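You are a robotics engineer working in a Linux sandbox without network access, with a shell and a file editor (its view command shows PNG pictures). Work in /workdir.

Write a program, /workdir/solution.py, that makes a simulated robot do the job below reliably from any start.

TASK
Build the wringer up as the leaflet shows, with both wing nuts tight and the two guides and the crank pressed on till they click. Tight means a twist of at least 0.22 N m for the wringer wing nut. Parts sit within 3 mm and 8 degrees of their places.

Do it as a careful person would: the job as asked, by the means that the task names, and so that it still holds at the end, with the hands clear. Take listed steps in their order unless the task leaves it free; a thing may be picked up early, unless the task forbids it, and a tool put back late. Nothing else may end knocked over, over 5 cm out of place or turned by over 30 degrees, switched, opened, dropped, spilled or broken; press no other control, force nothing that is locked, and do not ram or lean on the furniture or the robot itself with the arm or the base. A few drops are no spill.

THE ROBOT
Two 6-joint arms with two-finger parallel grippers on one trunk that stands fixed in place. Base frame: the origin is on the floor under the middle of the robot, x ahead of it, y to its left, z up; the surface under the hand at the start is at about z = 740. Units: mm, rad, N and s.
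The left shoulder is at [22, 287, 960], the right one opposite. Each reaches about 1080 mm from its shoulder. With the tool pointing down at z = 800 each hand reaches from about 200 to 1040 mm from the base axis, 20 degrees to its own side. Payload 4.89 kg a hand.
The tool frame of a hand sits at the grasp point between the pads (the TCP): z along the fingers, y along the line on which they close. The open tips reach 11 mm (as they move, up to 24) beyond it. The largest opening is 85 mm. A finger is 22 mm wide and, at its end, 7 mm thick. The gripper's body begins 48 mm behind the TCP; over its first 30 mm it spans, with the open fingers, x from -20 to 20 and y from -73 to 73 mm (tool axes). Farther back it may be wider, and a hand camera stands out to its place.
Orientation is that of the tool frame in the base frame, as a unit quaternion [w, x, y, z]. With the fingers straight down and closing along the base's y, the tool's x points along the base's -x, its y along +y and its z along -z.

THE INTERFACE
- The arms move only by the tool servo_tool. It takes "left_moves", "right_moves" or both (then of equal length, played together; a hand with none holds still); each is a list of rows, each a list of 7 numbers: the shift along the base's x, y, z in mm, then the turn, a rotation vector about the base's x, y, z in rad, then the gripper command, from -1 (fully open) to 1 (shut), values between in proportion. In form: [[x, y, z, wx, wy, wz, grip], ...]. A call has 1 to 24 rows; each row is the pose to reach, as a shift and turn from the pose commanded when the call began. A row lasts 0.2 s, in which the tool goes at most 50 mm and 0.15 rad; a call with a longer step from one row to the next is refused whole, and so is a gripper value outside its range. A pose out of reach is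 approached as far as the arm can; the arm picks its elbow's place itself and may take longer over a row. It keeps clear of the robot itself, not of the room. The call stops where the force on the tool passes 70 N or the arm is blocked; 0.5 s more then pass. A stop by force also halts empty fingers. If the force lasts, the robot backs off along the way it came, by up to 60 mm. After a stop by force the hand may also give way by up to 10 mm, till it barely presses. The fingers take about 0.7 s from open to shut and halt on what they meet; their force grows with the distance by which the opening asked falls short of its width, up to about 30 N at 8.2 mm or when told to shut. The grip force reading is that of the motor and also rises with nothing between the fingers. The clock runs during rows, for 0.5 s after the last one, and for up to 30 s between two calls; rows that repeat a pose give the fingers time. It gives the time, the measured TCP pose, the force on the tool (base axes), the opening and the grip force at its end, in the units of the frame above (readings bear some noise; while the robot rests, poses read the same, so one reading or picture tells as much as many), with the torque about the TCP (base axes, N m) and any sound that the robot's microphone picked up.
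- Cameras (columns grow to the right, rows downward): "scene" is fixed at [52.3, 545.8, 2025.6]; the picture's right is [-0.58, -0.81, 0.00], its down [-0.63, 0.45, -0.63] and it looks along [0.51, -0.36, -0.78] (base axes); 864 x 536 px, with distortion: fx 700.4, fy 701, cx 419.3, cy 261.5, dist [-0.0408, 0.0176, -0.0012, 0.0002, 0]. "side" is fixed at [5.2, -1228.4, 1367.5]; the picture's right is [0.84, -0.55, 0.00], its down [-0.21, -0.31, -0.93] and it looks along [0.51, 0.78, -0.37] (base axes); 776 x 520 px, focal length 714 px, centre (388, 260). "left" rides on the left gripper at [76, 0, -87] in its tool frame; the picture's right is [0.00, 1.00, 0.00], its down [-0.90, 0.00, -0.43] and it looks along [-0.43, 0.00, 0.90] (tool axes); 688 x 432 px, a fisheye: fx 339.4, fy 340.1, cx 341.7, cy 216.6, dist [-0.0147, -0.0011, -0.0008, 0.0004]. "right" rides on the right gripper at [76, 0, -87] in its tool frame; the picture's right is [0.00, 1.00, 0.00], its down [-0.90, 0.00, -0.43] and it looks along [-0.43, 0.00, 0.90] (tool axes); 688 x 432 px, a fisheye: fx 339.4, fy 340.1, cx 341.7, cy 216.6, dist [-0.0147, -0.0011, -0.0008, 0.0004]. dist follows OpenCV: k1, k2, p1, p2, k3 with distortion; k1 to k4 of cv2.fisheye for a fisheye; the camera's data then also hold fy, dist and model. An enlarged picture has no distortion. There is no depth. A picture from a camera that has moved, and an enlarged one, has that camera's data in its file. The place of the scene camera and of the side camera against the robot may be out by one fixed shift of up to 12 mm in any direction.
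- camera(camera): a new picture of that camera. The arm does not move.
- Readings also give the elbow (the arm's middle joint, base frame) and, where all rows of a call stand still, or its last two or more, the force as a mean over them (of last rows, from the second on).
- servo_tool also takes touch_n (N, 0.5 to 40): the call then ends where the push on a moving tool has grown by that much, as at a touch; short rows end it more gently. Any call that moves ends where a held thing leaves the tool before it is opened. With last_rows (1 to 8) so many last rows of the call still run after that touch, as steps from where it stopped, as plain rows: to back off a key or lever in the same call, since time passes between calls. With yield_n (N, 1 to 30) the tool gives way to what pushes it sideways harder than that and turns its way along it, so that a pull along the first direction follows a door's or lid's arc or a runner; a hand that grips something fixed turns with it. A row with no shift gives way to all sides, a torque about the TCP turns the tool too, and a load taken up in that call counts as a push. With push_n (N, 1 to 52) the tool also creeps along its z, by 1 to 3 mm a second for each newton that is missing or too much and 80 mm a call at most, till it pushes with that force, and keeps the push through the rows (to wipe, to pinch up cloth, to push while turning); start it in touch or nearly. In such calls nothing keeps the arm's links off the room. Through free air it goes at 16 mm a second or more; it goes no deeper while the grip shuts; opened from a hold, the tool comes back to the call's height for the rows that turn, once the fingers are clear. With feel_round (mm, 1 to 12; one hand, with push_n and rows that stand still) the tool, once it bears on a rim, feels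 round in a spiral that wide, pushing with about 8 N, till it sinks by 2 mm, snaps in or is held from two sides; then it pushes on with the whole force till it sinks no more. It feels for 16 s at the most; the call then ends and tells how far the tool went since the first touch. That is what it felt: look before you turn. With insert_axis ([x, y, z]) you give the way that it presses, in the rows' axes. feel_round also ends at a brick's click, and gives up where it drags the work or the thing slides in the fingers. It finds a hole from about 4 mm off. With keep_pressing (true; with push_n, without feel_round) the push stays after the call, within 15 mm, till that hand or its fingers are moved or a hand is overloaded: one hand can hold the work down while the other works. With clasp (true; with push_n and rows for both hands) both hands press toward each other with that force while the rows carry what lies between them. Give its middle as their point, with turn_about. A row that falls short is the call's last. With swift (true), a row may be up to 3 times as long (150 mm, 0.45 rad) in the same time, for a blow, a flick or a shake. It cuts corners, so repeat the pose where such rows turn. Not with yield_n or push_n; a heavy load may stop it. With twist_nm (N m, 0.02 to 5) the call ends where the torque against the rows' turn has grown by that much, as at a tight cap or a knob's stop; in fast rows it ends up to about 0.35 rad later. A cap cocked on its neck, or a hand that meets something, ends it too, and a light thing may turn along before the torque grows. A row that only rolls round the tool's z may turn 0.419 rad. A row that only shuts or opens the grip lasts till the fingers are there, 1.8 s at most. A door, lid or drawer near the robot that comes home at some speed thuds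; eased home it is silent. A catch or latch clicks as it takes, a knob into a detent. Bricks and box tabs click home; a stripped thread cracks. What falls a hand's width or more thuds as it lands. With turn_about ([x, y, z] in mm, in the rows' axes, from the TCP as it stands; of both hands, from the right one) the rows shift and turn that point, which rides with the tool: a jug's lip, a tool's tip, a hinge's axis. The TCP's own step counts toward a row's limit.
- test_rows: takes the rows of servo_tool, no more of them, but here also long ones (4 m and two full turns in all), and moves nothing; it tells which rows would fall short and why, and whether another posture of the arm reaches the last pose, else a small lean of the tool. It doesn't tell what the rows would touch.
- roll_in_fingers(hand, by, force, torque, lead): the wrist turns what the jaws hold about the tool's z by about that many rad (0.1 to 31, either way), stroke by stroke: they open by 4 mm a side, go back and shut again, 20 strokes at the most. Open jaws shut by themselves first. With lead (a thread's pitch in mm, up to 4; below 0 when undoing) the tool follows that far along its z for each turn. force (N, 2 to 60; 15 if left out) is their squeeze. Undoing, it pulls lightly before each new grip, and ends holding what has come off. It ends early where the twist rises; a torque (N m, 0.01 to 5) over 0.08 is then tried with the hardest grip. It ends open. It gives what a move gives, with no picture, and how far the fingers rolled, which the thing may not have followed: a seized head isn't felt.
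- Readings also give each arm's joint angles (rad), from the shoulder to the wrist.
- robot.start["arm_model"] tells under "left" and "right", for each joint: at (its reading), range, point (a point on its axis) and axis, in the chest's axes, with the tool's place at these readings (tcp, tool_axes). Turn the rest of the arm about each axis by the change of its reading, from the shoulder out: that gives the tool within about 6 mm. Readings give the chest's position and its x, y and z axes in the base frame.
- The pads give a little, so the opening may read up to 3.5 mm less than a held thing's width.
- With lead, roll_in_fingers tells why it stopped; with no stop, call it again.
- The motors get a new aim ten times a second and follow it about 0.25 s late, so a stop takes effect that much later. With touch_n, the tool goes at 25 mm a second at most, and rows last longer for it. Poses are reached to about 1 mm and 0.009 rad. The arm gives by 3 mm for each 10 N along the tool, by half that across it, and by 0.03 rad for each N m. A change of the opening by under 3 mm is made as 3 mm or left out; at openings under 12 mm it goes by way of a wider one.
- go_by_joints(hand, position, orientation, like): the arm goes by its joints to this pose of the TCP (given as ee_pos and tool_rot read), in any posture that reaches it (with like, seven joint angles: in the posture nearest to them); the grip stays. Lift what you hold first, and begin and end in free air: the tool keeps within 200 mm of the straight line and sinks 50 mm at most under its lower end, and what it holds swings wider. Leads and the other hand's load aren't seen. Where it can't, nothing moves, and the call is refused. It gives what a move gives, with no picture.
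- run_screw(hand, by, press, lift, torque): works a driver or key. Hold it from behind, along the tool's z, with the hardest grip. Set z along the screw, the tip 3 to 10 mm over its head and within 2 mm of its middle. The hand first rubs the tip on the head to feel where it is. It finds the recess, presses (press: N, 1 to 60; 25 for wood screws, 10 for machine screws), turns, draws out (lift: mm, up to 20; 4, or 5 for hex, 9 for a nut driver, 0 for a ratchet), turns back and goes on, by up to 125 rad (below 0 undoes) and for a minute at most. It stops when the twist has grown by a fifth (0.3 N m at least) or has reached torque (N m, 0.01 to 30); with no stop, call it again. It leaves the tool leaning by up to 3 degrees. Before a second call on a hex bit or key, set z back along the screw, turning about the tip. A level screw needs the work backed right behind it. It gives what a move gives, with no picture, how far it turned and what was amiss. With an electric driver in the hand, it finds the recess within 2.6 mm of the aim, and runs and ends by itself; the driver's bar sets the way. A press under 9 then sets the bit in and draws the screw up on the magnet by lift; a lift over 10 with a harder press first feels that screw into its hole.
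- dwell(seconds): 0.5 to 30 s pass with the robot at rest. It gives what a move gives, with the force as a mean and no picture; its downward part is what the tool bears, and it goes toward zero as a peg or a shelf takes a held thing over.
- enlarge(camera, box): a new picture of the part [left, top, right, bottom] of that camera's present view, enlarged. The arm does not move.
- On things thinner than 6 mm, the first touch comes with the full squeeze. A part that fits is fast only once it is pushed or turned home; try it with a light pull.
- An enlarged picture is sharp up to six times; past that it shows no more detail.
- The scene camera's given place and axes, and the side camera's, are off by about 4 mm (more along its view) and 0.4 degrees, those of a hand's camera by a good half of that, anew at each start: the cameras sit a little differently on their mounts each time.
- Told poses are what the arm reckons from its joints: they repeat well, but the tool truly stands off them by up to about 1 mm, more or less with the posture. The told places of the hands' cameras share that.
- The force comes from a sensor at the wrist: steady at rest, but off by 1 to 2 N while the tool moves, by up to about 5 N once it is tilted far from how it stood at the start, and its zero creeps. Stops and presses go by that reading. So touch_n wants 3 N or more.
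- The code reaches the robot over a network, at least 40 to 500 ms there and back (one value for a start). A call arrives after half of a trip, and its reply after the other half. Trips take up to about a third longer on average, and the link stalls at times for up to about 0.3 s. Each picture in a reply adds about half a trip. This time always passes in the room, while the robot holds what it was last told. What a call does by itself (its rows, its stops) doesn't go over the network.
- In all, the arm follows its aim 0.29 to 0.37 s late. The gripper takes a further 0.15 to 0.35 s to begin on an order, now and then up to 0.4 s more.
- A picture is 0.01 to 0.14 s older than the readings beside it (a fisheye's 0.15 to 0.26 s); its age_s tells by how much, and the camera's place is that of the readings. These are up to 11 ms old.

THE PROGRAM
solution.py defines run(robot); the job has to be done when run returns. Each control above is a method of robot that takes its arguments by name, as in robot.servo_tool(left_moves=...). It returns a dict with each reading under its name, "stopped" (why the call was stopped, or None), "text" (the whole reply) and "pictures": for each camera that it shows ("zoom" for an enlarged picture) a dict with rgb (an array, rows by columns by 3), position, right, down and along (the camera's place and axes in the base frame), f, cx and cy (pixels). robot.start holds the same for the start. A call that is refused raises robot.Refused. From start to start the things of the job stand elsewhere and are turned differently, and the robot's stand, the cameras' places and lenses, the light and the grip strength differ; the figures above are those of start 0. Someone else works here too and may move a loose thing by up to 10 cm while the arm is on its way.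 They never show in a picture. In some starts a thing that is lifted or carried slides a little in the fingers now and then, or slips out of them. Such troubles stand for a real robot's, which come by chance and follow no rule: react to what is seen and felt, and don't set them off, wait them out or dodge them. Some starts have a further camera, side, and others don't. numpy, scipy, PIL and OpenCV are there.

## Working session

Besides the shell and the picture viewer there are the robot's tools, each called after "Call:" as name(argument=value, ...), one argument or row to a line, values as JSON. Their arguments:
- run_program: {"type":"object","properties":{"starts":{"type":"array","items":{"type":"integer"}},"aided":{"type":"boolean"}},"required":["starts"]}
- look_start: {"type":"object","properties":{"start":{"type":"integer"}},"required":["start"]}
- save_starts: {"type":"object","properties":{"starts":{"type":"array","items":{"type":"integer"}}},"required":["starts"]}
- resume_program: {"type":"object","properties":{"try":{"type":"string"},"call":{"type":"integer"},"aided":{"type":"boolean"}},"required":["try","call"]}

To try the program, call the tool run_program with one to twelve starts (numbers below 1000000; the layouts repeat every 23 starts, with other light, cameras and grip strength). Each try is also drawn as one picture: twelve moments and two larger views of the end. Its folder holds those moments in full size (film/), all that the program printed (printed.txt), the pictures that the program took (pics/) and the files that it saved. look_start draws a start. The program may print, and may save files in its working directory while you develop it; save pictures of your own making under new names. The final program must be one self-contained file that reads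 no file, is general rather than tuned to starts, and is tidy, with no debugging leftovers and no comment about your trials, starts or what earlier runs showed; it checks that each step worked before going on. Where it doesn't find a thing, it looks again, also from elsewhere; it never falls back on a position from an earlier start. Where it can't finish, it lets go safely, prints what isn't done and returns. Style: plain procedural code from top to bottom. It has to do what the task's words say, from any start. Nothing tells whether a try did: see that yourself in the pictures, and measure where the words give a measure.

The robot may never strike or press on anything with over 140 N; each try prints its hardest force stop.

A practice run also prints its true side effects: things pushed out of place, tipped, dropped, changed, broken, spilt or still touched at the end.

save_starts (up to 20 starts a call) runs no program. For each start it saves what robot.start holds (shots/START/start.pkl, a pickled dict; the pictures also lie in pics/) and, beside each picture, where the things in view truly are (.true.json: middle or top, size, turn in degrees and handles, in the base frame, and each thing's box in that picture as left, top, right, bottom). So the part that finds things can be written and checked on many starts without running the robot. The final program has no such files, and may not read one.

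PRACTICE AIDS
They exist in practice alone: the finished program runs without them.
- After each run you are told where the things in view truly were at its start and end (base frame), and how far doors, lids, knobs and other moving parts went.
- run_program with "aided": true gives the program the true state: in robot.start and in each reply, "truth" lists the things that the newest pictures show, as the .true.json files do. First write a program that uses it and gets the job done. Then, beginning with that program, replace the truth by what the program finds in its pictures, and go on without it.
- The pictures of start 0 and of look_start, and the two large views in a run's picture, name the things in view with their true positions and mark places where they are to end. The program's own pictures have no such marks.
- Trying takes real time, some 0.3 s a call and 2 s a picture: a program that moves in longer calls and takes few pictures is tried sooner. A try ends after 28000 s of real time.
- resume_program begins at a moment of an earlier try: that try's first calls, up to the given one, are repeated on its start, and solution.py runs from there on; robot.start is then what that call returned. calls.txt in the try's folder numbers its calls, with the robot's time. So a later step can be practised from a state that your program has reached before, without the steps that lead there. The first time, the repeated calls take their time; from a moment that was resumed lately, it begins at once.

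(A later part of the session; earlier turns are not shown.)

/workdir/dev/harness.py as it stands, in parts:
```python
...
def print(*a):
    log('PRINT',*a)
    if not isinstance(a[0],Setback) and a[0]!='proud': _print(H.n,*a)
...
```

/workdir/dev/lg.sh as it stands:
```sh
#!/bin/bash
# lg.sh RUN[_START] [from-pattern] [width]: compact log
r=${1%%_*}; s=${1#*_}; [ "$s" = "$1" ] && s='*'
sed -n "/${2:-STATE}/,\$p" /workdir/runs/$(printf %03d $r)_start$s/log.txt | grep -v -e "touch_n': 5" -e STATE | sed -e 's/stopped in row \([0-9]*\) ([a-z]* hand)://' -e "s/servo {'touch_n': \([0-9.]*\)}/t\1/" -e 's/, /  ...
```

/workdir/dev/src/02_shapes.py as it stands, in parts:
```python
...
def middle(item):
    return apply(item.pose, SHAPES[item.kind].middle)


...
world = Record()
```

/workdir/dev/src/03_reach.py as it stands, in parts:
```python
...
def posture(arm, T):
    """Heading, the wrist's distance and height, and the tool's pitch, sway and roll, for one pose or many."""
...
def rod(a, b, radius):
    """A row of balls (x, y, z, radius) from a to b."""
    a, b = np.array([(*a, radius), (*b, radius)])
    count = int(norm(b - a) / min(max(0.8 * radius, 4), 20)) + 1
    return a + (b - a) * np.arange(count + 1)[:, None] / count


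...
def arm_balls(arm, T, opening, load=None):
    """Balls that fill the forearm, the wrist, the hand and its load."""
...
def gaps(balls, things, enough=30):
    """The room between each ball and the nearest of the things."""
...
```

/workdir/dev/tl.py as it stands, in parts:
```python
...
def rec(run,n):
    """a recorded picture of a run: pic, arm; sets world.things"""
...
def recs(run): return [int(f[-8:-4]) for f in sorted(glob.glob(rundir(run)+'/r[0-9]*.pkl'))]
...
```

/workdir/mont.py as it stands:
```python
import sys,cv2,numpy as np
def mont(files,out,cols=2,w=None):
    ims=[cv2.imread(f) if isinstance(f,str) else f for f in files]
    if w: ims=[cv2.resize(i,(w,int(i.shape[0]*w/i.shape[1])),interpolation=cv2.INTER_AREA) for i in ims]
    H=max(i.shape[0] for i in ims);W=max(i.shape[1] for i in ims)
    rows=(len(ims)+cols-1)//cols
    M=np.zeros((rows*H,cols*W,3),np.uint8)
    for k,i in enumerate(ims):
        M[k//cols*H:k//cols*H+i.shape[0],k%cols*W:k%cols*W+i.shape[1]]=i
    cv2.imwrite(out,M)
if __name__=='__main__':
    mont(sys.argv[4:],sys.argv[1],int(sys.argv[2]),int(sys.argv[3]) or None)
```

Call:
run_program(
  starts=[46,48,54,57,62,63],
  aided=true,
)

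```text
start 46: the program ran to its end; ended at 1317 s after 764 calls; force stops 0; side effects: none; picture: runs/024_start46/film.png
truly, at the start (base frame, mm): drip trough middle [661.0, -141.0, 752.0], turned -128.0 degrees; forked axle block middle [623.0, -443.0, 768.0], turned -36.0 degrees; forked axle block middle [736.0, -375.0, 768.0], turned -90.0 degrees; cream driven roller middle [658.0, 216.0, 766.0], turned 180.0 degrees; red top roller middle [732.0, 230.0, 766.0], turned 0.0 degrees; pale pressure block middle [650.0, -588.0, 760.0], turned 0.0 degrees; pale pressure block middle [640.0, -296.0, 760.0], turned 146.0 degrees; steel coil spring middle [838.0, -505.0, 756.0], turned -66.0 degrees; steel coil spring middle [736.0, -609.0, 756.0], turned 119.0 degrees; green top yoke middle [855.0, 189.0, 746.0], turned -100.0 degrees; beech feed board middle [973.0, 87.0, 746.0], turned -90.0 degrees; wringer wing nut middle [721.0, -486.0, 748.0], turned -129.0 degrees; wringer wing nut middle [704.0, -268.0, 748.0], turned 29.0 degrees; black cloth guide middle [1088.0, -178.0, 751.0], turned 150.0 degrees; black cloth guide middle [871.0, -576.0, 751.0], turned 166.0 degrees; wringer crank middle [836.0, -311.0, 753.0], turned 17.0 degrees
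truly, at the end (base frame, mm): drip trough middle [850.0, -100.0, 764.0], turned -90.0 degrees; forked axle block middle [851.0, -219.0, 849.0], turned -90.0 degrees; forked axle block middle [850.0, 20.0, 849.0], turned -90.0 degrees; cream driven roller middle [851.0, -114.0, 835.0], turned -180.0 degrees; red top roller middle [851.0, -100.0, 875.0], turned 0.0 degrees; pale pressure block middle [850.0, -219.0, 901.0], turned 90.0 degrees; pale pressure block middle [850.0, 19.0, 901.0], turned 90.0 degrees; steel coil spring middle [848.0, 19.0, 926.0], turned -56.0 degrees; steel coil spring middle [849.0, -220.0, 926.0], turned 156.0 degrees; green top yoke middle [855.0, 189.0, 746.0], turned -100.0 degrees; beech feed board middle [973.0, 87.0, 746.0], turned -90.0 degrees; wringer wing nut middle [721.0, -486.0, 748.0], turned -129.0 degrees; wringer wing nut middle [704.0, -268.0, 748.0], turned 29.0 degrees; black cloth guide middle [708.0, 2.0, 751.0], turned 76.0 degrees; black cloth guide middle [871.0, -576.0, 751.0], turned 166.0 degrees; wringer crank middle [836.0, -311.0, 753.0], turned 17.0 degrees
764 FAILED 9 yoke
764 real 1030

start 48: the program ran to its end; ended at 2073 s after 930 calls; force stops 0; side effects: wringer nut1 is still touched; picture: runs/024_start48/film.png
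truly, at the start (base frame, mm): drip trough middle [684.0, 78.0, 752.0], turned 38.0 degrees; forked axle block middle [719.0, -336.0, 768.0], turned -113.0 degrees; forked axle block middle [735.0, -487.0, 768.0], turned 105.0 degrees; cream driven roller middle [658.0, 316.0, 766.0], turned 180.0 degrees; red top roller middle [732.0, 330.0, 766.0], turned 0.0 degrees; pale pressure block middle [964.0, -488.0, 760.0], turned -32.0 degrees; pale pressure block middle [751.0, -113.0, 760.0], turned 13.0 degrees; steel coil spring middle [689.0, -255.0, 756.0], turned -175.0 degrees; steel coil spring middle [780.0, -239.0, 756.0], turned -78.0 degrees; green top yoke middle [884.0, 406.0, 746.0], turned 110.0 degrees; beech feed board middle [1030.0, 88.0, 746.0], turned -161.0 degrees; wringer wing nut middle [938.0, -344.0, 748.0], turned -109.0 degrees; wringer wing nut middle [621.0, -186.0, 748.0], turned 158.0 degrees; black cloth guide middle [1019.0, -159.0, 751.0], turned -110.0 degrees; black cloth guide middle [896.0, -330.0, 751.0], turned -94.0 degrees; wringer crank middle [875.0, -203.0, 753.0], turned 16.0 degrees
truly, at the end (base frame, mm): drip trough middle [849.0, 0.0, 764.0], turned 90.0 degrees; forked axle block middle [850.0, 120.0, 849.0], turned -90.0 degrees; forked axle block middle [850.0, -118.0, 849.0], turned 90.0 degrees; cream driven roller middle [850.0, -12.0, 835.0], turned -180.0 degrees; red top roller middle [851.0, 2.0, 875.0], turned 180.0 degrees; pale pressure block middle [850.0, 120.0, 901.0], turned -90.0 degrees; pale pressure block middle [849.0, -119.0, 901.0], turned -90.0 degrees; steel coil spring middle [849.0, 120.0, 926.0], turned -129.0 degrees; steel coil spring middle [849.0, -118.0, 926.0], turned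 -85.0 degrees; green top yoke middle [849.0, -1.0, 950.0], turned 90.0 degrees; beech feed board middle [794.0, 1.0, 844.0], turned 90.0 degrees; wringer wing nut middle [827.0, 119.0, 965.0], turned 75.0 degrees; wringer wing nut middle [873.0, -119.0, 965.0], turned 51.0 degrees; black cloth guide middle [794.0, -85.0, 867.0], turned -159.0 degrees; black cloth guide middle [794.0, 85.0, 867.0], turned 101.0 degrees; wringer crank middle [848.0, -188.0, 792.0], turned 86.0 degrees
863 FAILED 15 crank
930 real 1693

start 54: the program ran to its end; ended at 2051 s after 741 calls; force stops 0; side effects: none; picture: runs/024_start54/film.png
truly, at the start (base frame, mm): drip trough middle [695.0, 385.0, 752.0], turned -71.0 degrees; forked axle block middle [715.0, 158.0, 768.0], turned 103.0 degrees; forked axle block middle [646.0, -81.0, 768.0], turned -8.0 degrees; cream driven roller middle [658.0, 666.0, 766.0], turned 180.0 degrees; red top roller middle [732.0, 680.0, 766.0], turned 0.0 degrees; pale pressure block middle [741.0, -45.0, 760.0], turned -39.0 degrees; pale pressure block middle [935.0, 412.0, 760.0], turned -22.0 degrees; steel coil spring middle [733.0, 100.0, 756.0], turned -131.0 degrees; steel coil spring middle [631.0, 18.0, 756.0], turned -139.0 degrees; green top yoke middle [812.0, 664.0, 746.0], turned -87.0 degrees; beech feed board middle [904.0, 781.0, 746.0], turned 82.0 degrees; wringer wing nut middle [1020.0, 295.0, 748.0], turned -134.0 degrees; wringer wing nut middle [1016.0, -15.0, 748.0], turned 70.0 degrees; black cloth guide middle [640.0, 246.0, 751.0], turned 47.0 degrees; black cloth guide middle [781.0, 81.0, 751.0], turned 155.0 degrees; wringer crank middle [896.0, 97.0, 753.0], turned -27.0 degrees
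truly, at the end (base frame, mm): drip trough middle [850.0, 350.0, 764.0], turned 90.0 degrees; forked axle block middle [850.0, 469.0, 849.0], turned 90.0 degrees; forked axle block middle [850.0, 231.0, 849.0], turned 90.0 degrees; cream driven roller middle [849.0, 364.0, 835.0], turned 0.0 degrees; red top roller middle [849.0, 349.0, 875.0], turned 0.0 degrees; pale pressure block middle [850.0, 469.0, 901.0], turned -90.0 degrees; pale pressure block middle [983.0, 402.0, 756.0], turned 16.0 degrees; steel coil spring middle [733.0, 100.0, 756.0], turned -131.0 degrees; steel coil spring middle [631.0, 18.0, 756.0], turned -139.0 degrees; green top yoke middle [812.0, 664.0, 746.0], turned -87.0 degrees; beech feed board middle [904.0, 781.0, 746.0], turned 82.0 degrees; wringer wing nut middle [1015.0, 300.0, 747.0], turned -146.0 degrees; wringer wing nut middle [1016.0, -15.0, 748.0], turned 70.0 degrees; black cloth guide middle [640.0, 246.0, 751.0], turned 47.0 degrees; black cloth guide middle [781.0, 81.0, 751.0], turned 155.0 degrees; wringer crank middle [896.0, 97.0, 753.0], turned -27.0 degrees
741 FAILED 6 pressure block
741 real 1945

start 57: the program ran to its end; ended at 3579 s after 1011 calls; force stops 0; side effects: none; picture: runs/024_start57/film.png
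truly, at the start (base frame, mm): drip trough middle [690.0, 71.0, 752.0], turned -88.0 degrees; forked axle block middle [740.0, -441.0, 768.0], turned -25.0 degrees; forked axle block middle [678.0, -68.0, 768.0], turned -165.0 degrees; cream driven roller middle [658.0, 366.0, 766.0], turned 180.0 degrees; red top roller middle [732.0, 380.0, 766.0], turned 0.0 degrees; pale pressure block middle [991.0, -35.0, 760.0], turned -130.0 degrees; pale pressure block middle [953.0, -285.0, 760.0], turned -111.0 degrees; steel coil spring middle [727.0, -331.0, 756.0], turned 178.0 degrees; steel coil spring middle [861.0, -303.0, 756.0], turned -81.0 degrees; green top yoke middle [916.0, 389.0, 746.0], turned -176.0 degrees; beech feed board middle [999.0, 176.0, 746.0], turned -85.0 degrees; wringer wing nut middle [870.0, -109.0, 748.0], turned 165.0 degrees; wringer wing nut middle [701.0, -149.0, 748.0], turned 147.0 degrees; black cloth guide middle [637.0, -157.0, 751.0], turned 172.0 degrees; black cloth guide middle [1059.0, -55.0, 751.0], turned -144.0 degrees; wringer crank middle [851.0, -209.0, 753.0], turned 10.0 degrees
truly, at the end (base frame, mm): drip trough middle [850.0, 50.0, 764.0], turned -90.0 degrees; forked axle block middle [850.0, -69.0, 850.0], turned -90.0 degrees; forked axle block middle [850.0, 169.0, 849.0], turned -90.0 degrees; cream driven roller middle [850.0, 37.0, 835.0], turned -180.0 degrees; red top roller middle [851.0, 49.0, 875.0], turned -180.0 degrees; pale pressure block middle [850.0, -69.0, 901.0], turned -90.0 degrees; pale pressure block middle [850.0, 169.0, 901.0], turned -90.0 degrees; steel coil spring middle [848.0, 169.0, 926.0], turned -138.0 degrees; steel coil spring middle [848.0, -69.0, 926.0], turned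 -67.0 degrees; green top yoke middle [851.0, 50.0, 950.0], turned 90.0 degrees; beech feed board middle [999.0, 176.0, 746.0], turned -85.0 degrees; wringer wing nut middle [868.0, -106.0, 747.0], turned -176.0 degrees; wringer wing nut middle [680.0, 43.0, 747.0], turned 27.0 degrees; black cloth guide middle [637.0, -157.0, 751.0], turned 172.0 degrees; black cloth guide middle [1059.0, -55.0, 751.0], turned -144.0 degrees; wringer crank middle [851.0, -209.0, 753.0], turned 10.0 degrees
1011 FAILED 10 wing nut
1011 real 4812

start 62: the program ran to its end; ended at 1169 s after 578 calls; force stops 0; side effects: none; picture: runs/024_start62/film.png
truly, at the start (base frame, mm): drip trough middle [687.0, -96.0, 752.0], turned 122.0 degrees; forked axle block middle [862.0, -529.0, 768.0], turned -1.0 degrees; forked axle block middle [778.0, -358.0, 768.0], turned -159.0 degrees; cream driven roller middle [658.0, 166.0, 766.0], turned 180.0 degrees; red top roller middle [732.0, 180.0, 766.0], turned 0.0 degrees; pale pressure block middle [710.0, -426.0, 760.0], turned 95.0 degrees; pale pressure block middle [732.0, -562.0, 760.0], turned 121.0 degrees; steel coil spring middle [822.0, -635.0, 756.0], turned 155.0 degrees; steel coil spring middle [1053.0, -274.0, 756.0], turned -93.0 degrees; green top yoke middle [842.0, 170.0, 746.0], turned -104.0 degrees; beech feed board middle [973.0, -108.0, 746.0], turned 77.0 degrees; wringer wing nut middle [661.0, -230.0, 748.0], turned -75.0 degrees; wringer wing nut middle [926.0, -257.0, 748.0], turned 105.0 degrees; black cloth guide middle [944.0, -549.0, 751.0], turned -67.0 degrees; black cloth guide middle [983.0, -366.0, 751.0], turned -29.0 degrees; wringer crank middle [879.0, -424.0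, 753.0], turned 1.0 degrees
truly, at the end (base frame, mm): drip trough middle [850.0, -150.0, 764.0], turned -90.0 degrees; forked axle block middle [850.0, -269.0, 849.0], turned 90.0 degrees; forked axle block middle [850.0, -30.0, 850.0], turned -90.0 degrees; cream driven roller middle [851.0, -164.0, 835.0], turned 180.0 degrees; red top roller middle [850.0, -150.0, 875.0], turned 0.0 degrees; pale pressure block middle [850.0, -31.0, 901.0], turned 90.0 degrees; pale pressure block middle [850.0, -270.0, 901.0], turned 90.0 degrees; steel coil spring middle [851.0, -31.0, 927.0], turned 176.0 degrees; steel coil spring middle [850.0, -269.0, 926.0], turned 158.0 degrees; green top yoke middle [842.0, 170.0, 746.0], turned -104.0 degrees; beech feed board middle [973.0, -108.0, 746.0], turned 77.0 degrees; wringer wing nut middle [661.0, -230.0, 748.0], turned -75.0 degrees; wringer wing nut middle [1024.0, -349.0, 747.0], turned -154.0 degrees; black cloth guide middle [944.0, -549.0, 751.0], turned -67.0 degrees; black cloth guide middle [983.0, -366.0, 751.0], turned -29.0 degrees; wringer crank middle [879.0, -424.0, 753.0], turned 1.0 degrees
578 FAILED 9 yoke
578 real 913

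start 63: the program ran to its end; ended at 643 s after 346 calls; force stops 0; side effects: none; picture: runs/024_start63/film.png
truly, at the start (base frame, mm): drip trough middle [716.0, -162.0, 752.0], turned -78.0 degrees; forked axle block middle [980.0, -244.0, 768.0], turned -87.0 degrees; forked axle block middle [665.0, -414.0, 768.0], turned -159.0 degrees; cream driven roller middle [658.0, 216.0, 766.0], turned 180.0 degrees; red top roller middle [732.0, 230.0, 766.0], turned 0.0 degrees; pale pressure block middle [761.0, -469.0, 760.0], turned -83.0 degrees; pale pressure block middle [672.0, -331.0, 760.0], turned -178.0 degrees; steel coil spring middle [920.0, -218.0, 756.0], turned 59.0 degrees; steel coil spring middle [812.0, -380.0, 756.0], turned 5.0 degrees; green top yoke middle [878.0, 222.0, 746.0], turned -89.0 degrees; beech feed board middle [998.0, 267.0, 746.0], turned -107.0 degrees; wringer wing nut middle [940.0, -477.0, 748.0], turned 116.0 degrees; wringer wing nut middle [862.0, -521.0, 748.0], turned 107.0 degrees; black cloth guide middle [1036.0, -544.0, 751.0], turned 96.0 degrees; black cloth guide middle [886.0, -290.0, 751.0], turned -83.0 degrees; wringer crank middle [935.0, -385.0, 753.0], turned -1.0 degrees
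truly, at the end (base frame, mm): drip trough middle [850.0, -101.0, 764.0], turned 90.0 degrees; forked axle block middle [980.0, -244.0, 768.0], turned -87.0 degrees; forked axle block middle [665.0, -414.0, 768.0], turned -159.0 degrees; cream driven roller middle [658.0, 216.0, 766.0], turned 180.0 degrees; red top roller middle [732.0, 230.0, 766.0], turned 0.0 degrees; pale pressure block middle [761.0, -469.0, 760.0], turned -83.0 degrees; pale pressure block middle [672.0, -331.0, 760.0], turned -178.0 degrees; steel coil spring middle [920.0, -218.0, 756.0], turned 59.0 degrees; steel coil spring middle [812.0, -380.0, 756.0], turned 5.0 degrees; green top yoke middle [878.0, 222.0, 746.0], turned -89.0 degrees; beech feed board middle [998.0, 267.0, 746.0], turned -107.0 degrees; wringer wing nut middle [940.0, -477.0, 748.0], turned 116.0 degrees; wringer wing nut middle [862.0, -521.0, 748.0], turned 107.0 degrees; black cloth guide middle [1036.0, -544.0, 751.0], turned 96.0 degrees; black cloth guide middle [886.0, -290.0, 751.0], turned -83.0 degrees; wringer crank middle [935.0, -385.0, 753.0], turned -1.0 degrees
346 FAILED 0 trough
346 real 593
```

```bash
sed -n 26,35p /tmp/mon.txt
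```

```text
21:44:21
Mem:            3984        1284        2270          13         666        2700
235980 22.4 python3.13
226472 12.6 python3.13
208536 14.5 python3.13
21:45:21
Mem:            3984        1254        2226          13         742        2730
235980 27.0 python3.13
226472 11.4 python3.13
208604 14.6 python3.13
```

```bash
cd /workdir
for s in 46 48 54 57 62 63; do echo == $s; grep PRINT runs/024_start$s/log.txt | sed 's/^[^P]*PRINT//' | cut -c1-90 | uniq -c | head -14; done; dev/lg.sh 24_46 '===== 9' 150 | head -18; dev/lg.sh 24_62 '===== 9' 150 | head -14
```

```text
== 46
      1  the axle block slipped out of the fingers
     24  the yoke is not where it was
      1  FAILED 9 yoke
      1  real 1030
== 48
      1  proud -1.4013258961826534
      1  proud -0.24255456618090854 True
      1  proud -1.2604142189787044 True
      1  the crank slipped out of the fingers
      1  stopped in row 6 (right hand): the held thing left the tool; the commanded pose is now th
      1  FAILED 15 crank
      1  real 1693
== 54
      1  something lies in the way
      1  stopped in row 2 (left hand): the arm was blocked (forearm on something outside); the com
      1  the place is out of reach
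      1  something lies in the way
      1  the place is out of reach
      1  something lies in the way
      1  the place is out of reach
      1  something lies in the way
      1  the place is out of reach
      1  something lies in the way
      1  the trough lies otherwise than planned for
      1  the place is out of reach
      1  something lies in the way
      1  the place is out of reach
== 57
      1  the fingers did not get the wing nut
     21  the wing nut lies otherwise than planned for
      1  the fingers did not get the wing nut
      1  the wing nut lies otherwise than planned for
      1  something lies in the way
     12  the wing nut lies otherwise than planned for
      1  the wing nut is not where it was
      1  the wing nut lies otherwise than planned for
      1  something lies in the way
      1  the wing nut lies otherwise than planned for
     36  there is no way to take the wing nut to its place
      1  the pressure block slipped out of the fingers
     48  there is no way to take the wing nut to its place
      1  the fingers did not get the wing nut
== 62
      1  the wing nut slipped out of the fingers
      1  the trough lies otherwise than planned for
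      1  the spring slipped out of the fingers
      1  the fingers met something on the way to the yoke
      1  stopped in row 3 (right hand): the arm was blocked (forearm on something outside); the co
      1  the fingers met something on the way to the yoke
      1  stopped in row 2 (right hand): the arm was blocked (forearm on something outside); the co
      1  the fingers met something on the way to the yoke
      1  stopped in row 3 (right hand): the arm was blocked; the commanded pose is now the measure
      3  the fingers met something on the way to the yoke
      1  stopped in row 2 (right hand): the arm was blocked (forearm on something outside); the co
      2  the fingers met something on the way to the yoke
      1  stopped in row 2 (right hand): the arm was blocked (forearm on something outside); the co
      2  the fingers met something on the way to the yoke
== 63
      1  the trough does not go in
      1  the trough slipped out of the fingers
      2  the trough is not where it was
      1  FAILED 0 trough
      1  real 593
409 ===== 9 yoke
409 PICK yoke [856. 190. 746.] left 1.4 k 0 [[-11.0 -37.0 -108.0] [12.0 -36.0 -70.0]]
417 measure yoke 0.73 [0.65 0.93] [-0.5 0.68 0. 0. -0. 0.06] true [0.6 1.5 0.]
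419 recognise ['yoke'] 0 None
419 measure yoke 0.45 [0.81 0.43] [0. 0. 0. 0. 0. 0.] true [0.6 1.5 0.]
419 PRINT the yoke is not where it was
425 recognise ['rack'] 0.64 ('rack' ([698. 232. 758.]) None)
426 recognise ['yoke'] 0.99 ('yoke' ([857. 190. 746.]) ([1.6 0.7 0.]))
426 missing []
426 PICK yoke [857. 190. 746.] left 1.4 k 0 [[-11.0 -37.0 -108.0] [12.0 -36.0 -70.0]]
432 measure yoke 0.71 [0.65 0.93] [-0.96 1.08 0. 0. -0. -0.] true [0.6 1.8 0.]
434 recognise ['yoke'] 0 None
434 measure yoke 0.47 [0.81 0.45] [0. 0. 0. 0. 0. 0.] true [0.6 1.8 0.]
434 PRINT the yoke is not where it was
440 recognise ['rack'] 0.64 ('rack' ([698. 232. 758.]) None)
441 recognise ['yoke'] 0.99 ('yoke' ([856. 190. 746.]) ([1.2 0.5 0.]))
441 missing []
441 PICK yoke [856. 190. 746.] left 1.4 k 0 [[-11.0 -37.0 -108.0] [12.0 -36.0 -70.0]]
503 ===== 9 yoke
503 PICK yoke [842. 169. 746.] right 0.6 k 0 [[14.0 17.0 49.0] [1.0 22.0 87.0]]
509 measure yoke 0.9 [0.73 1.] [0.12 -0.7 0. -0. -0. 0.05] true [0.5 -1.6 0.]
510 PRINT the fingers met something on the way to the yoke
510 PICK yoke [843. 168. 746.] right 0.6 k 0 [[14.0 17.0 49.0] [1.0 22.0 87.0]]
511 servo {} [834.1 151.8 785.0] F [0.5 -1.4 0.0] M [0.18 0.1 0.04] w 40.3 the right forearm leant on something up to 62 N | stops so far: 1 | the arm
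511 PRINT the arm was blocked (forearm on something outside); the commanded pose is now the measured one
511 PICK yoke [843. 168. 746.] right 0.6 k 0 [[14.0 17.0 49.0] [1.0 22.0 87.0]]
512 servo {} [841.2 162.9 871.7] F [-0.3 -1.9 -0.1] M [0.24 -0.02 -0.02] w 40.3 stops so far: 1
514 measure yoke 0.9 [0.73 1.] [0.03 0.52 0. 0. -0. -0.01] true [0.5 -1.1 0.]
515 PRINT the fingers met something on the way to the yoke
515 PICK yoke [843. 169. 746.] right 0.7 k 0 [[14.0 17.0 49.0] [1.0 22.0 87.0]]
516 servo {} [837.0 153.1 788.5] F [0.3 -1.2 -0.7] M [0.18 0.06 0.01] w 40.3 the right forearm leant on something up to 76 N | stops so far: 2 | the a
516 PRINT the arm was blocked (forearm on something outside); the commanded pose is now the measured one
```

```bash
cd /workdir; grep -E '^\[(510|511) ' runs/024_start62/log.txt | cut -c1-420; grep -h "leant" runs/024_start54/log.txt | cut -c1-330 | head -3; for s in 46 48 57 62 63; do grep -B3 "slipped" runs/024_start$s/log.txt | cut -c1-200; echo; done; python3 mont.py pics/m1.png 2 600 runs/024_start46/v0417_m.jpg runs/024_start46/v0419_m.jpg
```

```text
[510 1024]    servo {'touch_n': 5} [843.2, 161.9, 784.4] F [-0.4, -1.8, -0.5] M [0.24, -0.04, -0.01] w 40.3 the right forearm leant on something, up to 57 N
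[510 1024] PRINT the fingers met something on the way to the yoke
[510 1024] PICK yoke [843. 168. 746.] right 0.6 k 0 [[14.0, 17.0, 49.0], [1.0, 22.0, 87.0]]
[511 1026]    servo {} [834.1, 151.8, 785.0] F [0.5, -1.4, 0.0] M [0.18, 0.1, 0.04] w 40.3 the right forearm leant on something, up to 62 N | stops so far: 1 | stopped in row 3 (right hand): the arm was blocked (forearm on something outside); the commanded pose is now the measured one
[511 1026] PRINT stopped in row 3 (right hand): the arm was blocked (forearm on something outside); the commanded pose is now the measured one
[511 1026] PICK yoke [843. 168. 746.] right 0.6 k 0 [[14.0, 17.0, 49.0], [1.0, 22.0, 87.0]]
[93 188]    servo {'touch_n': 6} [974.5, 280.1, 753.4] F [0.3, 0.6, 0.9] M [-0.08, 0.07, -0.01] w 85.0 the left forearm leant on something, up to 81 N | stops so far: 1 | stopped in row 7 (left hand): the arm was blocked (forearm on something outside); the commanded pose is now the measured one
[107 221]    servo {'touch_n': 6} [976.4, 291.3, 754.0] F [0.2, -0.2, 0.8] M [0.01, 0.01, 0.0] w 85.0 the left forearm leant on something, up to 68 N | stops so far: 1
[108 222]    servo {} [975.6, 291.2, 754.4] F [-0.1, 0.0, 0.9] M [-0.02, -0.04, -0.01] w 85.0 the left forearm leant on something, up to 68 N | stops so far: 1
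[153 273]    servo {'touch_n': 5} [743.8, -374.6, 810.3] F [-0.2, -0.2, 0.3] M [-0.05, 0.01, 0.03] w 41.2 
[155 274] take 0.83 [-0.03 -0.29 -0.23  0.07 -0.    0.23] w 31.6 true [ 0.5  0.1 -0.5]
[156 276]    servo {} [743.5, -374.6, 851.3] F [-0.6, -0.4, 0.5] M [-0.04, -0.02, -0.01] w 0.0 stopped in row 5 (right hand): the held thing left the tool; the commanded pose is now the measured one
[156 276] PRINT the axle block slipped out of the fingers

[819 1930]    servo {'touch_n': 5} [671.8, -30.8, 773.6] F [-0.4, 0.0, -0.4] M [0.05, -0.02, -0.05] w 33.5 
[821 1932] take 0.74 [-0.3  -0.02  0.48  0.19 -0.    0.2 ] w 23.9 true [-1.6  1.6 -0.4]
[822 1934]    servo {} [672.0, -31.0, 828.1] F [0.5, -0.1, -1.1] M [0.04, 0.1, -0.03] w 0.0 stopped in row 6 (right hand): the held thing left the tool; the commanded pose is now the measured one
[822 1934] PRINT the crank slipped out of the fingers

[766 2976]    servo {'touch_n': 5} [651.1, 53.5, 783.5] F [-1.9, 2.4, -0.1] M [-0.35, -0.26, -0.07] w 42.0 
[768 2978] take 0.8 [ 0.07 -0.64 -0.   -0.03 -0.   -0.05] w 31.6 true [ 0.3  0.1 -0.4]
[770 2983]    servo {} [653.8, 52.8, 1053.4] F [-2.1, 2.2, -1.4] M [-0.29, -0.29, -0.09] w 0.0 heard: thud | stopped in row 12 (right hand): the held thing left the tool; the commanded pose is now the
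[770 2983] PRINT the pressure block slipped out of the fingers

[115 244]    servo {'touch_n': 5} [925.6, -301.3, 767.8] F [0.1, -1.6, -0.1] M [0.26, 0.03, -0.06] w 29.5 
[117 246] take 0.33 [ 0.4  -0.87  0.18 -0.04 -0.   -0.49] w 18.5 true [ 0.7 -0.9  0.8]
[119 249]    servo {} [921.1, -301.2, 832.9] F [0.0, -1.5, 0.3] M [0.24, 0.01, -0.06] w 0.0 stopped in row 1 (right hand): the held thing left the tool; the commanded pose is now the measured one
[119 249] PRINT the wing nut slipped out of the fingers
--
[438 874]    servo {'touch_n': 5} [1046.8, -279.6, 775.7] F [0.3, -1.4, -0.2] M [0.11, 0.02, 0.11] w 28.8 
[440 876] take 0.24 [-0.34 -0.01 -0.28  0.01 -0.   -0.  ] w 18.7 true [-0.4 -0.4 -0.5]
[441 878]    servo {} [1047.0, -279.5, 833.2] F [0.3, -1.5, -0.3] M [0.12, -0.01, 0.09] w 0.0 stopped in row 6 (right hand): the held thing left the tool; the commanded pose is now the measured one
[441 878] PRINT the spring slipped out of the fingers

[168 290] load trough 0.23 [1.   0.97] [0. 0. 0. 0. 0. 0.] w 55.0 F [-0.9 -0.5  0.7] true [0.2 0.2 0.9]
[168 290] PRINT the trough does not go in
[169 294]    servo {} [845.5, -104.1, 1033.9] F [0.0, 0.0, -0.1] M [0.01, 0.01, 0.0] w 0.0 heard: thud | stopped in row 15 (right hand): the held thing left the tool; the commanded pose is now the mea
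[169 294] PRINT the trough slipped out of the fingers
```

View /workdir/pics/m1.png

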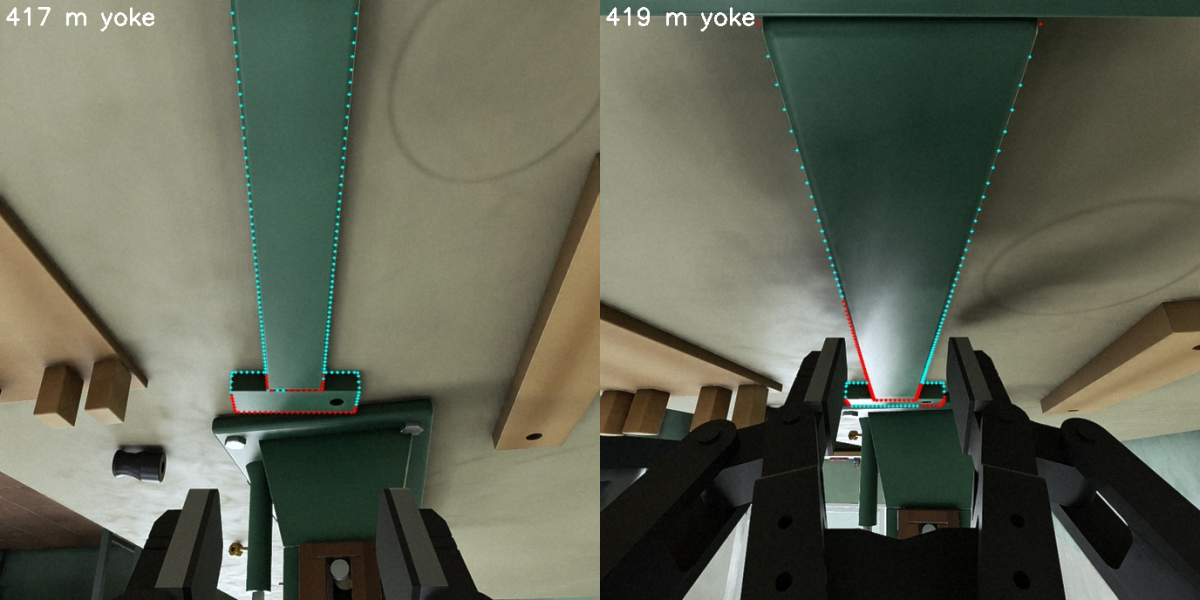

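```bash
cd /workdir; dev/lg.sh 24_63 'PICK trough' 150 | head -22; cd dev; cat > t11.py <<'EOF'
from tl import *
pic,arm=rec((24,62),509);T=arm.tool.copy();T[:3,3]=[843.2,161.9,784.4]
def rep(arm,T,o):
    B=arm_balls(arm,T,o)
    for t in world.things:
        g=gaps(B[:45],[t],40);k=g.argmin()
        if g[k]<40: print(t.kind,middle(t).round(),g[k].round(1),k,B[k].round())
    print(posture(arm,T),len(rod((0,0,0),(392,0,0),43)))
rep(arm,T,40)
n=max(k for k in recs((24,54)) if k<93);pic,arm=rec((24,54),n);T=arm.tool.copy();print(T[:3,3]);rep(arm,T,85);T[:3,3]=[974.5,280.1,753.4];rep(arm,T,85)
n=max(k for k in recs((24,54)) if k<107);pic,arm=rec((24,54),n);T=arm.tool.copy();print(T[:3,3]);T[:3,3]=[976.4,291.3,754];rep(arm,T,85)
EOF
python3 t11.py
```

```text
82 PICK trough [716. -162. 752.] right 0.5 k 0 [[0.0 0.0 -87.0] [0.0 -0.0 77.0]]
87 measure trough 0.99 [1. 0.97] [-0.99 -0.97 -0. 0. 0. -1.26] true [-1. -1.3 -0.1]
89 measure trough 0.79 [1. 0.95] [0.04 0.04 -0. 0. 0. -0.22] true [-1. -1.2 -0.1]
92 take 0.7 [0.14 -0.31 -0.1 -0.03 -0. -0.11] w 55.4 true [-0.9 -1.1 -0.1]
98 load trough 0.4 [1. 0.98] [0. 0. 0. 0. 0. 0.] w 55.4 F [-0.2 0. -0.4] true [0.6 1.1 -0.7]
99 frame 0.81 [0.36 0.35 0.06] [-0. -0. 0.02]
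101 t6 [849.6 -100.6 782.7] F [-0.2 -0.4 0.3] M [0.01 -0.04 0.02] w 55.4 TOUCH
102 load trough 0.39 [1. 0.98] [0. 0. 0. 0. 0. 0.] w 55.4 F [-0.2 -0.4 0.3] true [-0.1 0.2 -0.5]
104 t6 [850.9 -101.4 779.8] F [-1.1 -0.4 1.1] M [0.18 0.01 -0.02] w 55.0 TOUCH
105 load trough 0.31 [1. 0.98] [0. 0. 0. 0. 0. 0.] w 55.0 F [-1.1 -0.4 1.1] true [0.2 0.3 -0.4]
106 t6 [850.8 -101.3 779.8] F [-0.1 -0.2 0.2] M [0.06 -0.02 0.0] w 55.0 TOUCH
107 load trough 0.31 [1. 0.98] [0. 0. 0. 0. 0. 0.] w 55.0 F [-0.1 -0.2 0.2] true [0.2 0.5 -0.4]
108 t6 [850.8 -101.4 779.7] F [-0.6 -0.1 0.1] M [0.17 -0.02 0.01] w 55.0 TOUCH
109 load trough 0.3 [1. 0.98] [0. 0. 0. 0. 0. 0.] w 55.0 F [-0.6 -0.1 0.1] true [0.1 0.4 -0.5]
111 t6 [850.1 -100.4 779.7] F [-0.1 0.0 0.0] M [0.09 0.0 0.03] w 55.0 TOUCH
112 load trough 0.3 [1. 0.98] [0. 0. 0. 0. 0. 0.] w 55.0 F [-0.1 0. 0.] true [0.4 0.4 -0.5]
113 t6 [850.1 -100.4 779.7] F [-0.3 0.1 0.6] M [0.11 -0.02 0.04] w 55.0 TOUCH
114 load trough 0.3 [1. 0.98] [0. 0. 0. 0. 0. 0.] w 55.0 F [-0.3 0.1 0.6] true [0.4 0.4 -0.5]
115 t6 [850.1 -100.3 779.7] F [-0.8 -0.5 0.9] M [0.11 -0.04 0.01] w 55.0 TOUCH
116 load trough 0.29 [1. 0.97] [0. -0. -0.75 0. 0. 0.] w 55.0 F [-0.8 -0.5 0.9] true [0.4 0.5 0.2]
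118 t6 [849.1 -100.5 779.6] F [0.9 -0.3 -0.1] M [0.13 0.08 -0.01] w 55.0 TOUCH
119 load trough 0.27 [1. 0.98] [0. 0. 0. 0. 0. 0.] w 55.0 F [0.9 -0.3 -0.1] true [0.4 0.3 0.1]
frame [ 842. -151.  853.] 15.1 24 [772. -52. 984.  43.]
yoke [842. 169. 746.] 8.1 38 [823. 166. 760.   0.]
spring [850. -32. 926.] 38.7 23 [780. -69. 984.  43.]
[ 24.5  800.32  24.1   14.21  17.    49.3 ] 21
[979.8 285.2 758.8]
frame [842. 350. 853.] 10.4 29 [871. 277. 997.  43.]
[ -0.61 812.25  36.7    2.16   2.11  70.53] 21
frame [842. 350. 853.] 3.7 32 [876. 273. 992.  43.]
[ -0.94 807.78  31.32   2.15   2.12  70.85] 21
[977.5 283.4 758.7]
frame [842. 350. 853.] 10.9 21 [868. 434. 992.  43.]
[ -0.2  807.59  31.77   2.24   2.    70.28] 21
```

```bash
cd /workdir; wc -l dev/src/*
```

```text
   72 dev/src/01_head.py
  171 dev/src/02_shapes.py
  125 dev/src/03_reach.py
  303 dev/src/04_vision.py
   92 dev/src/05_moves.py
  153 dev/src/06_survey.py
  343 dev/src/07_plan.py
  150 dev/src/08_handle.py
  145 dev/src/09_fit.py
   69 dev/src/10_run.py
 1623 total
```

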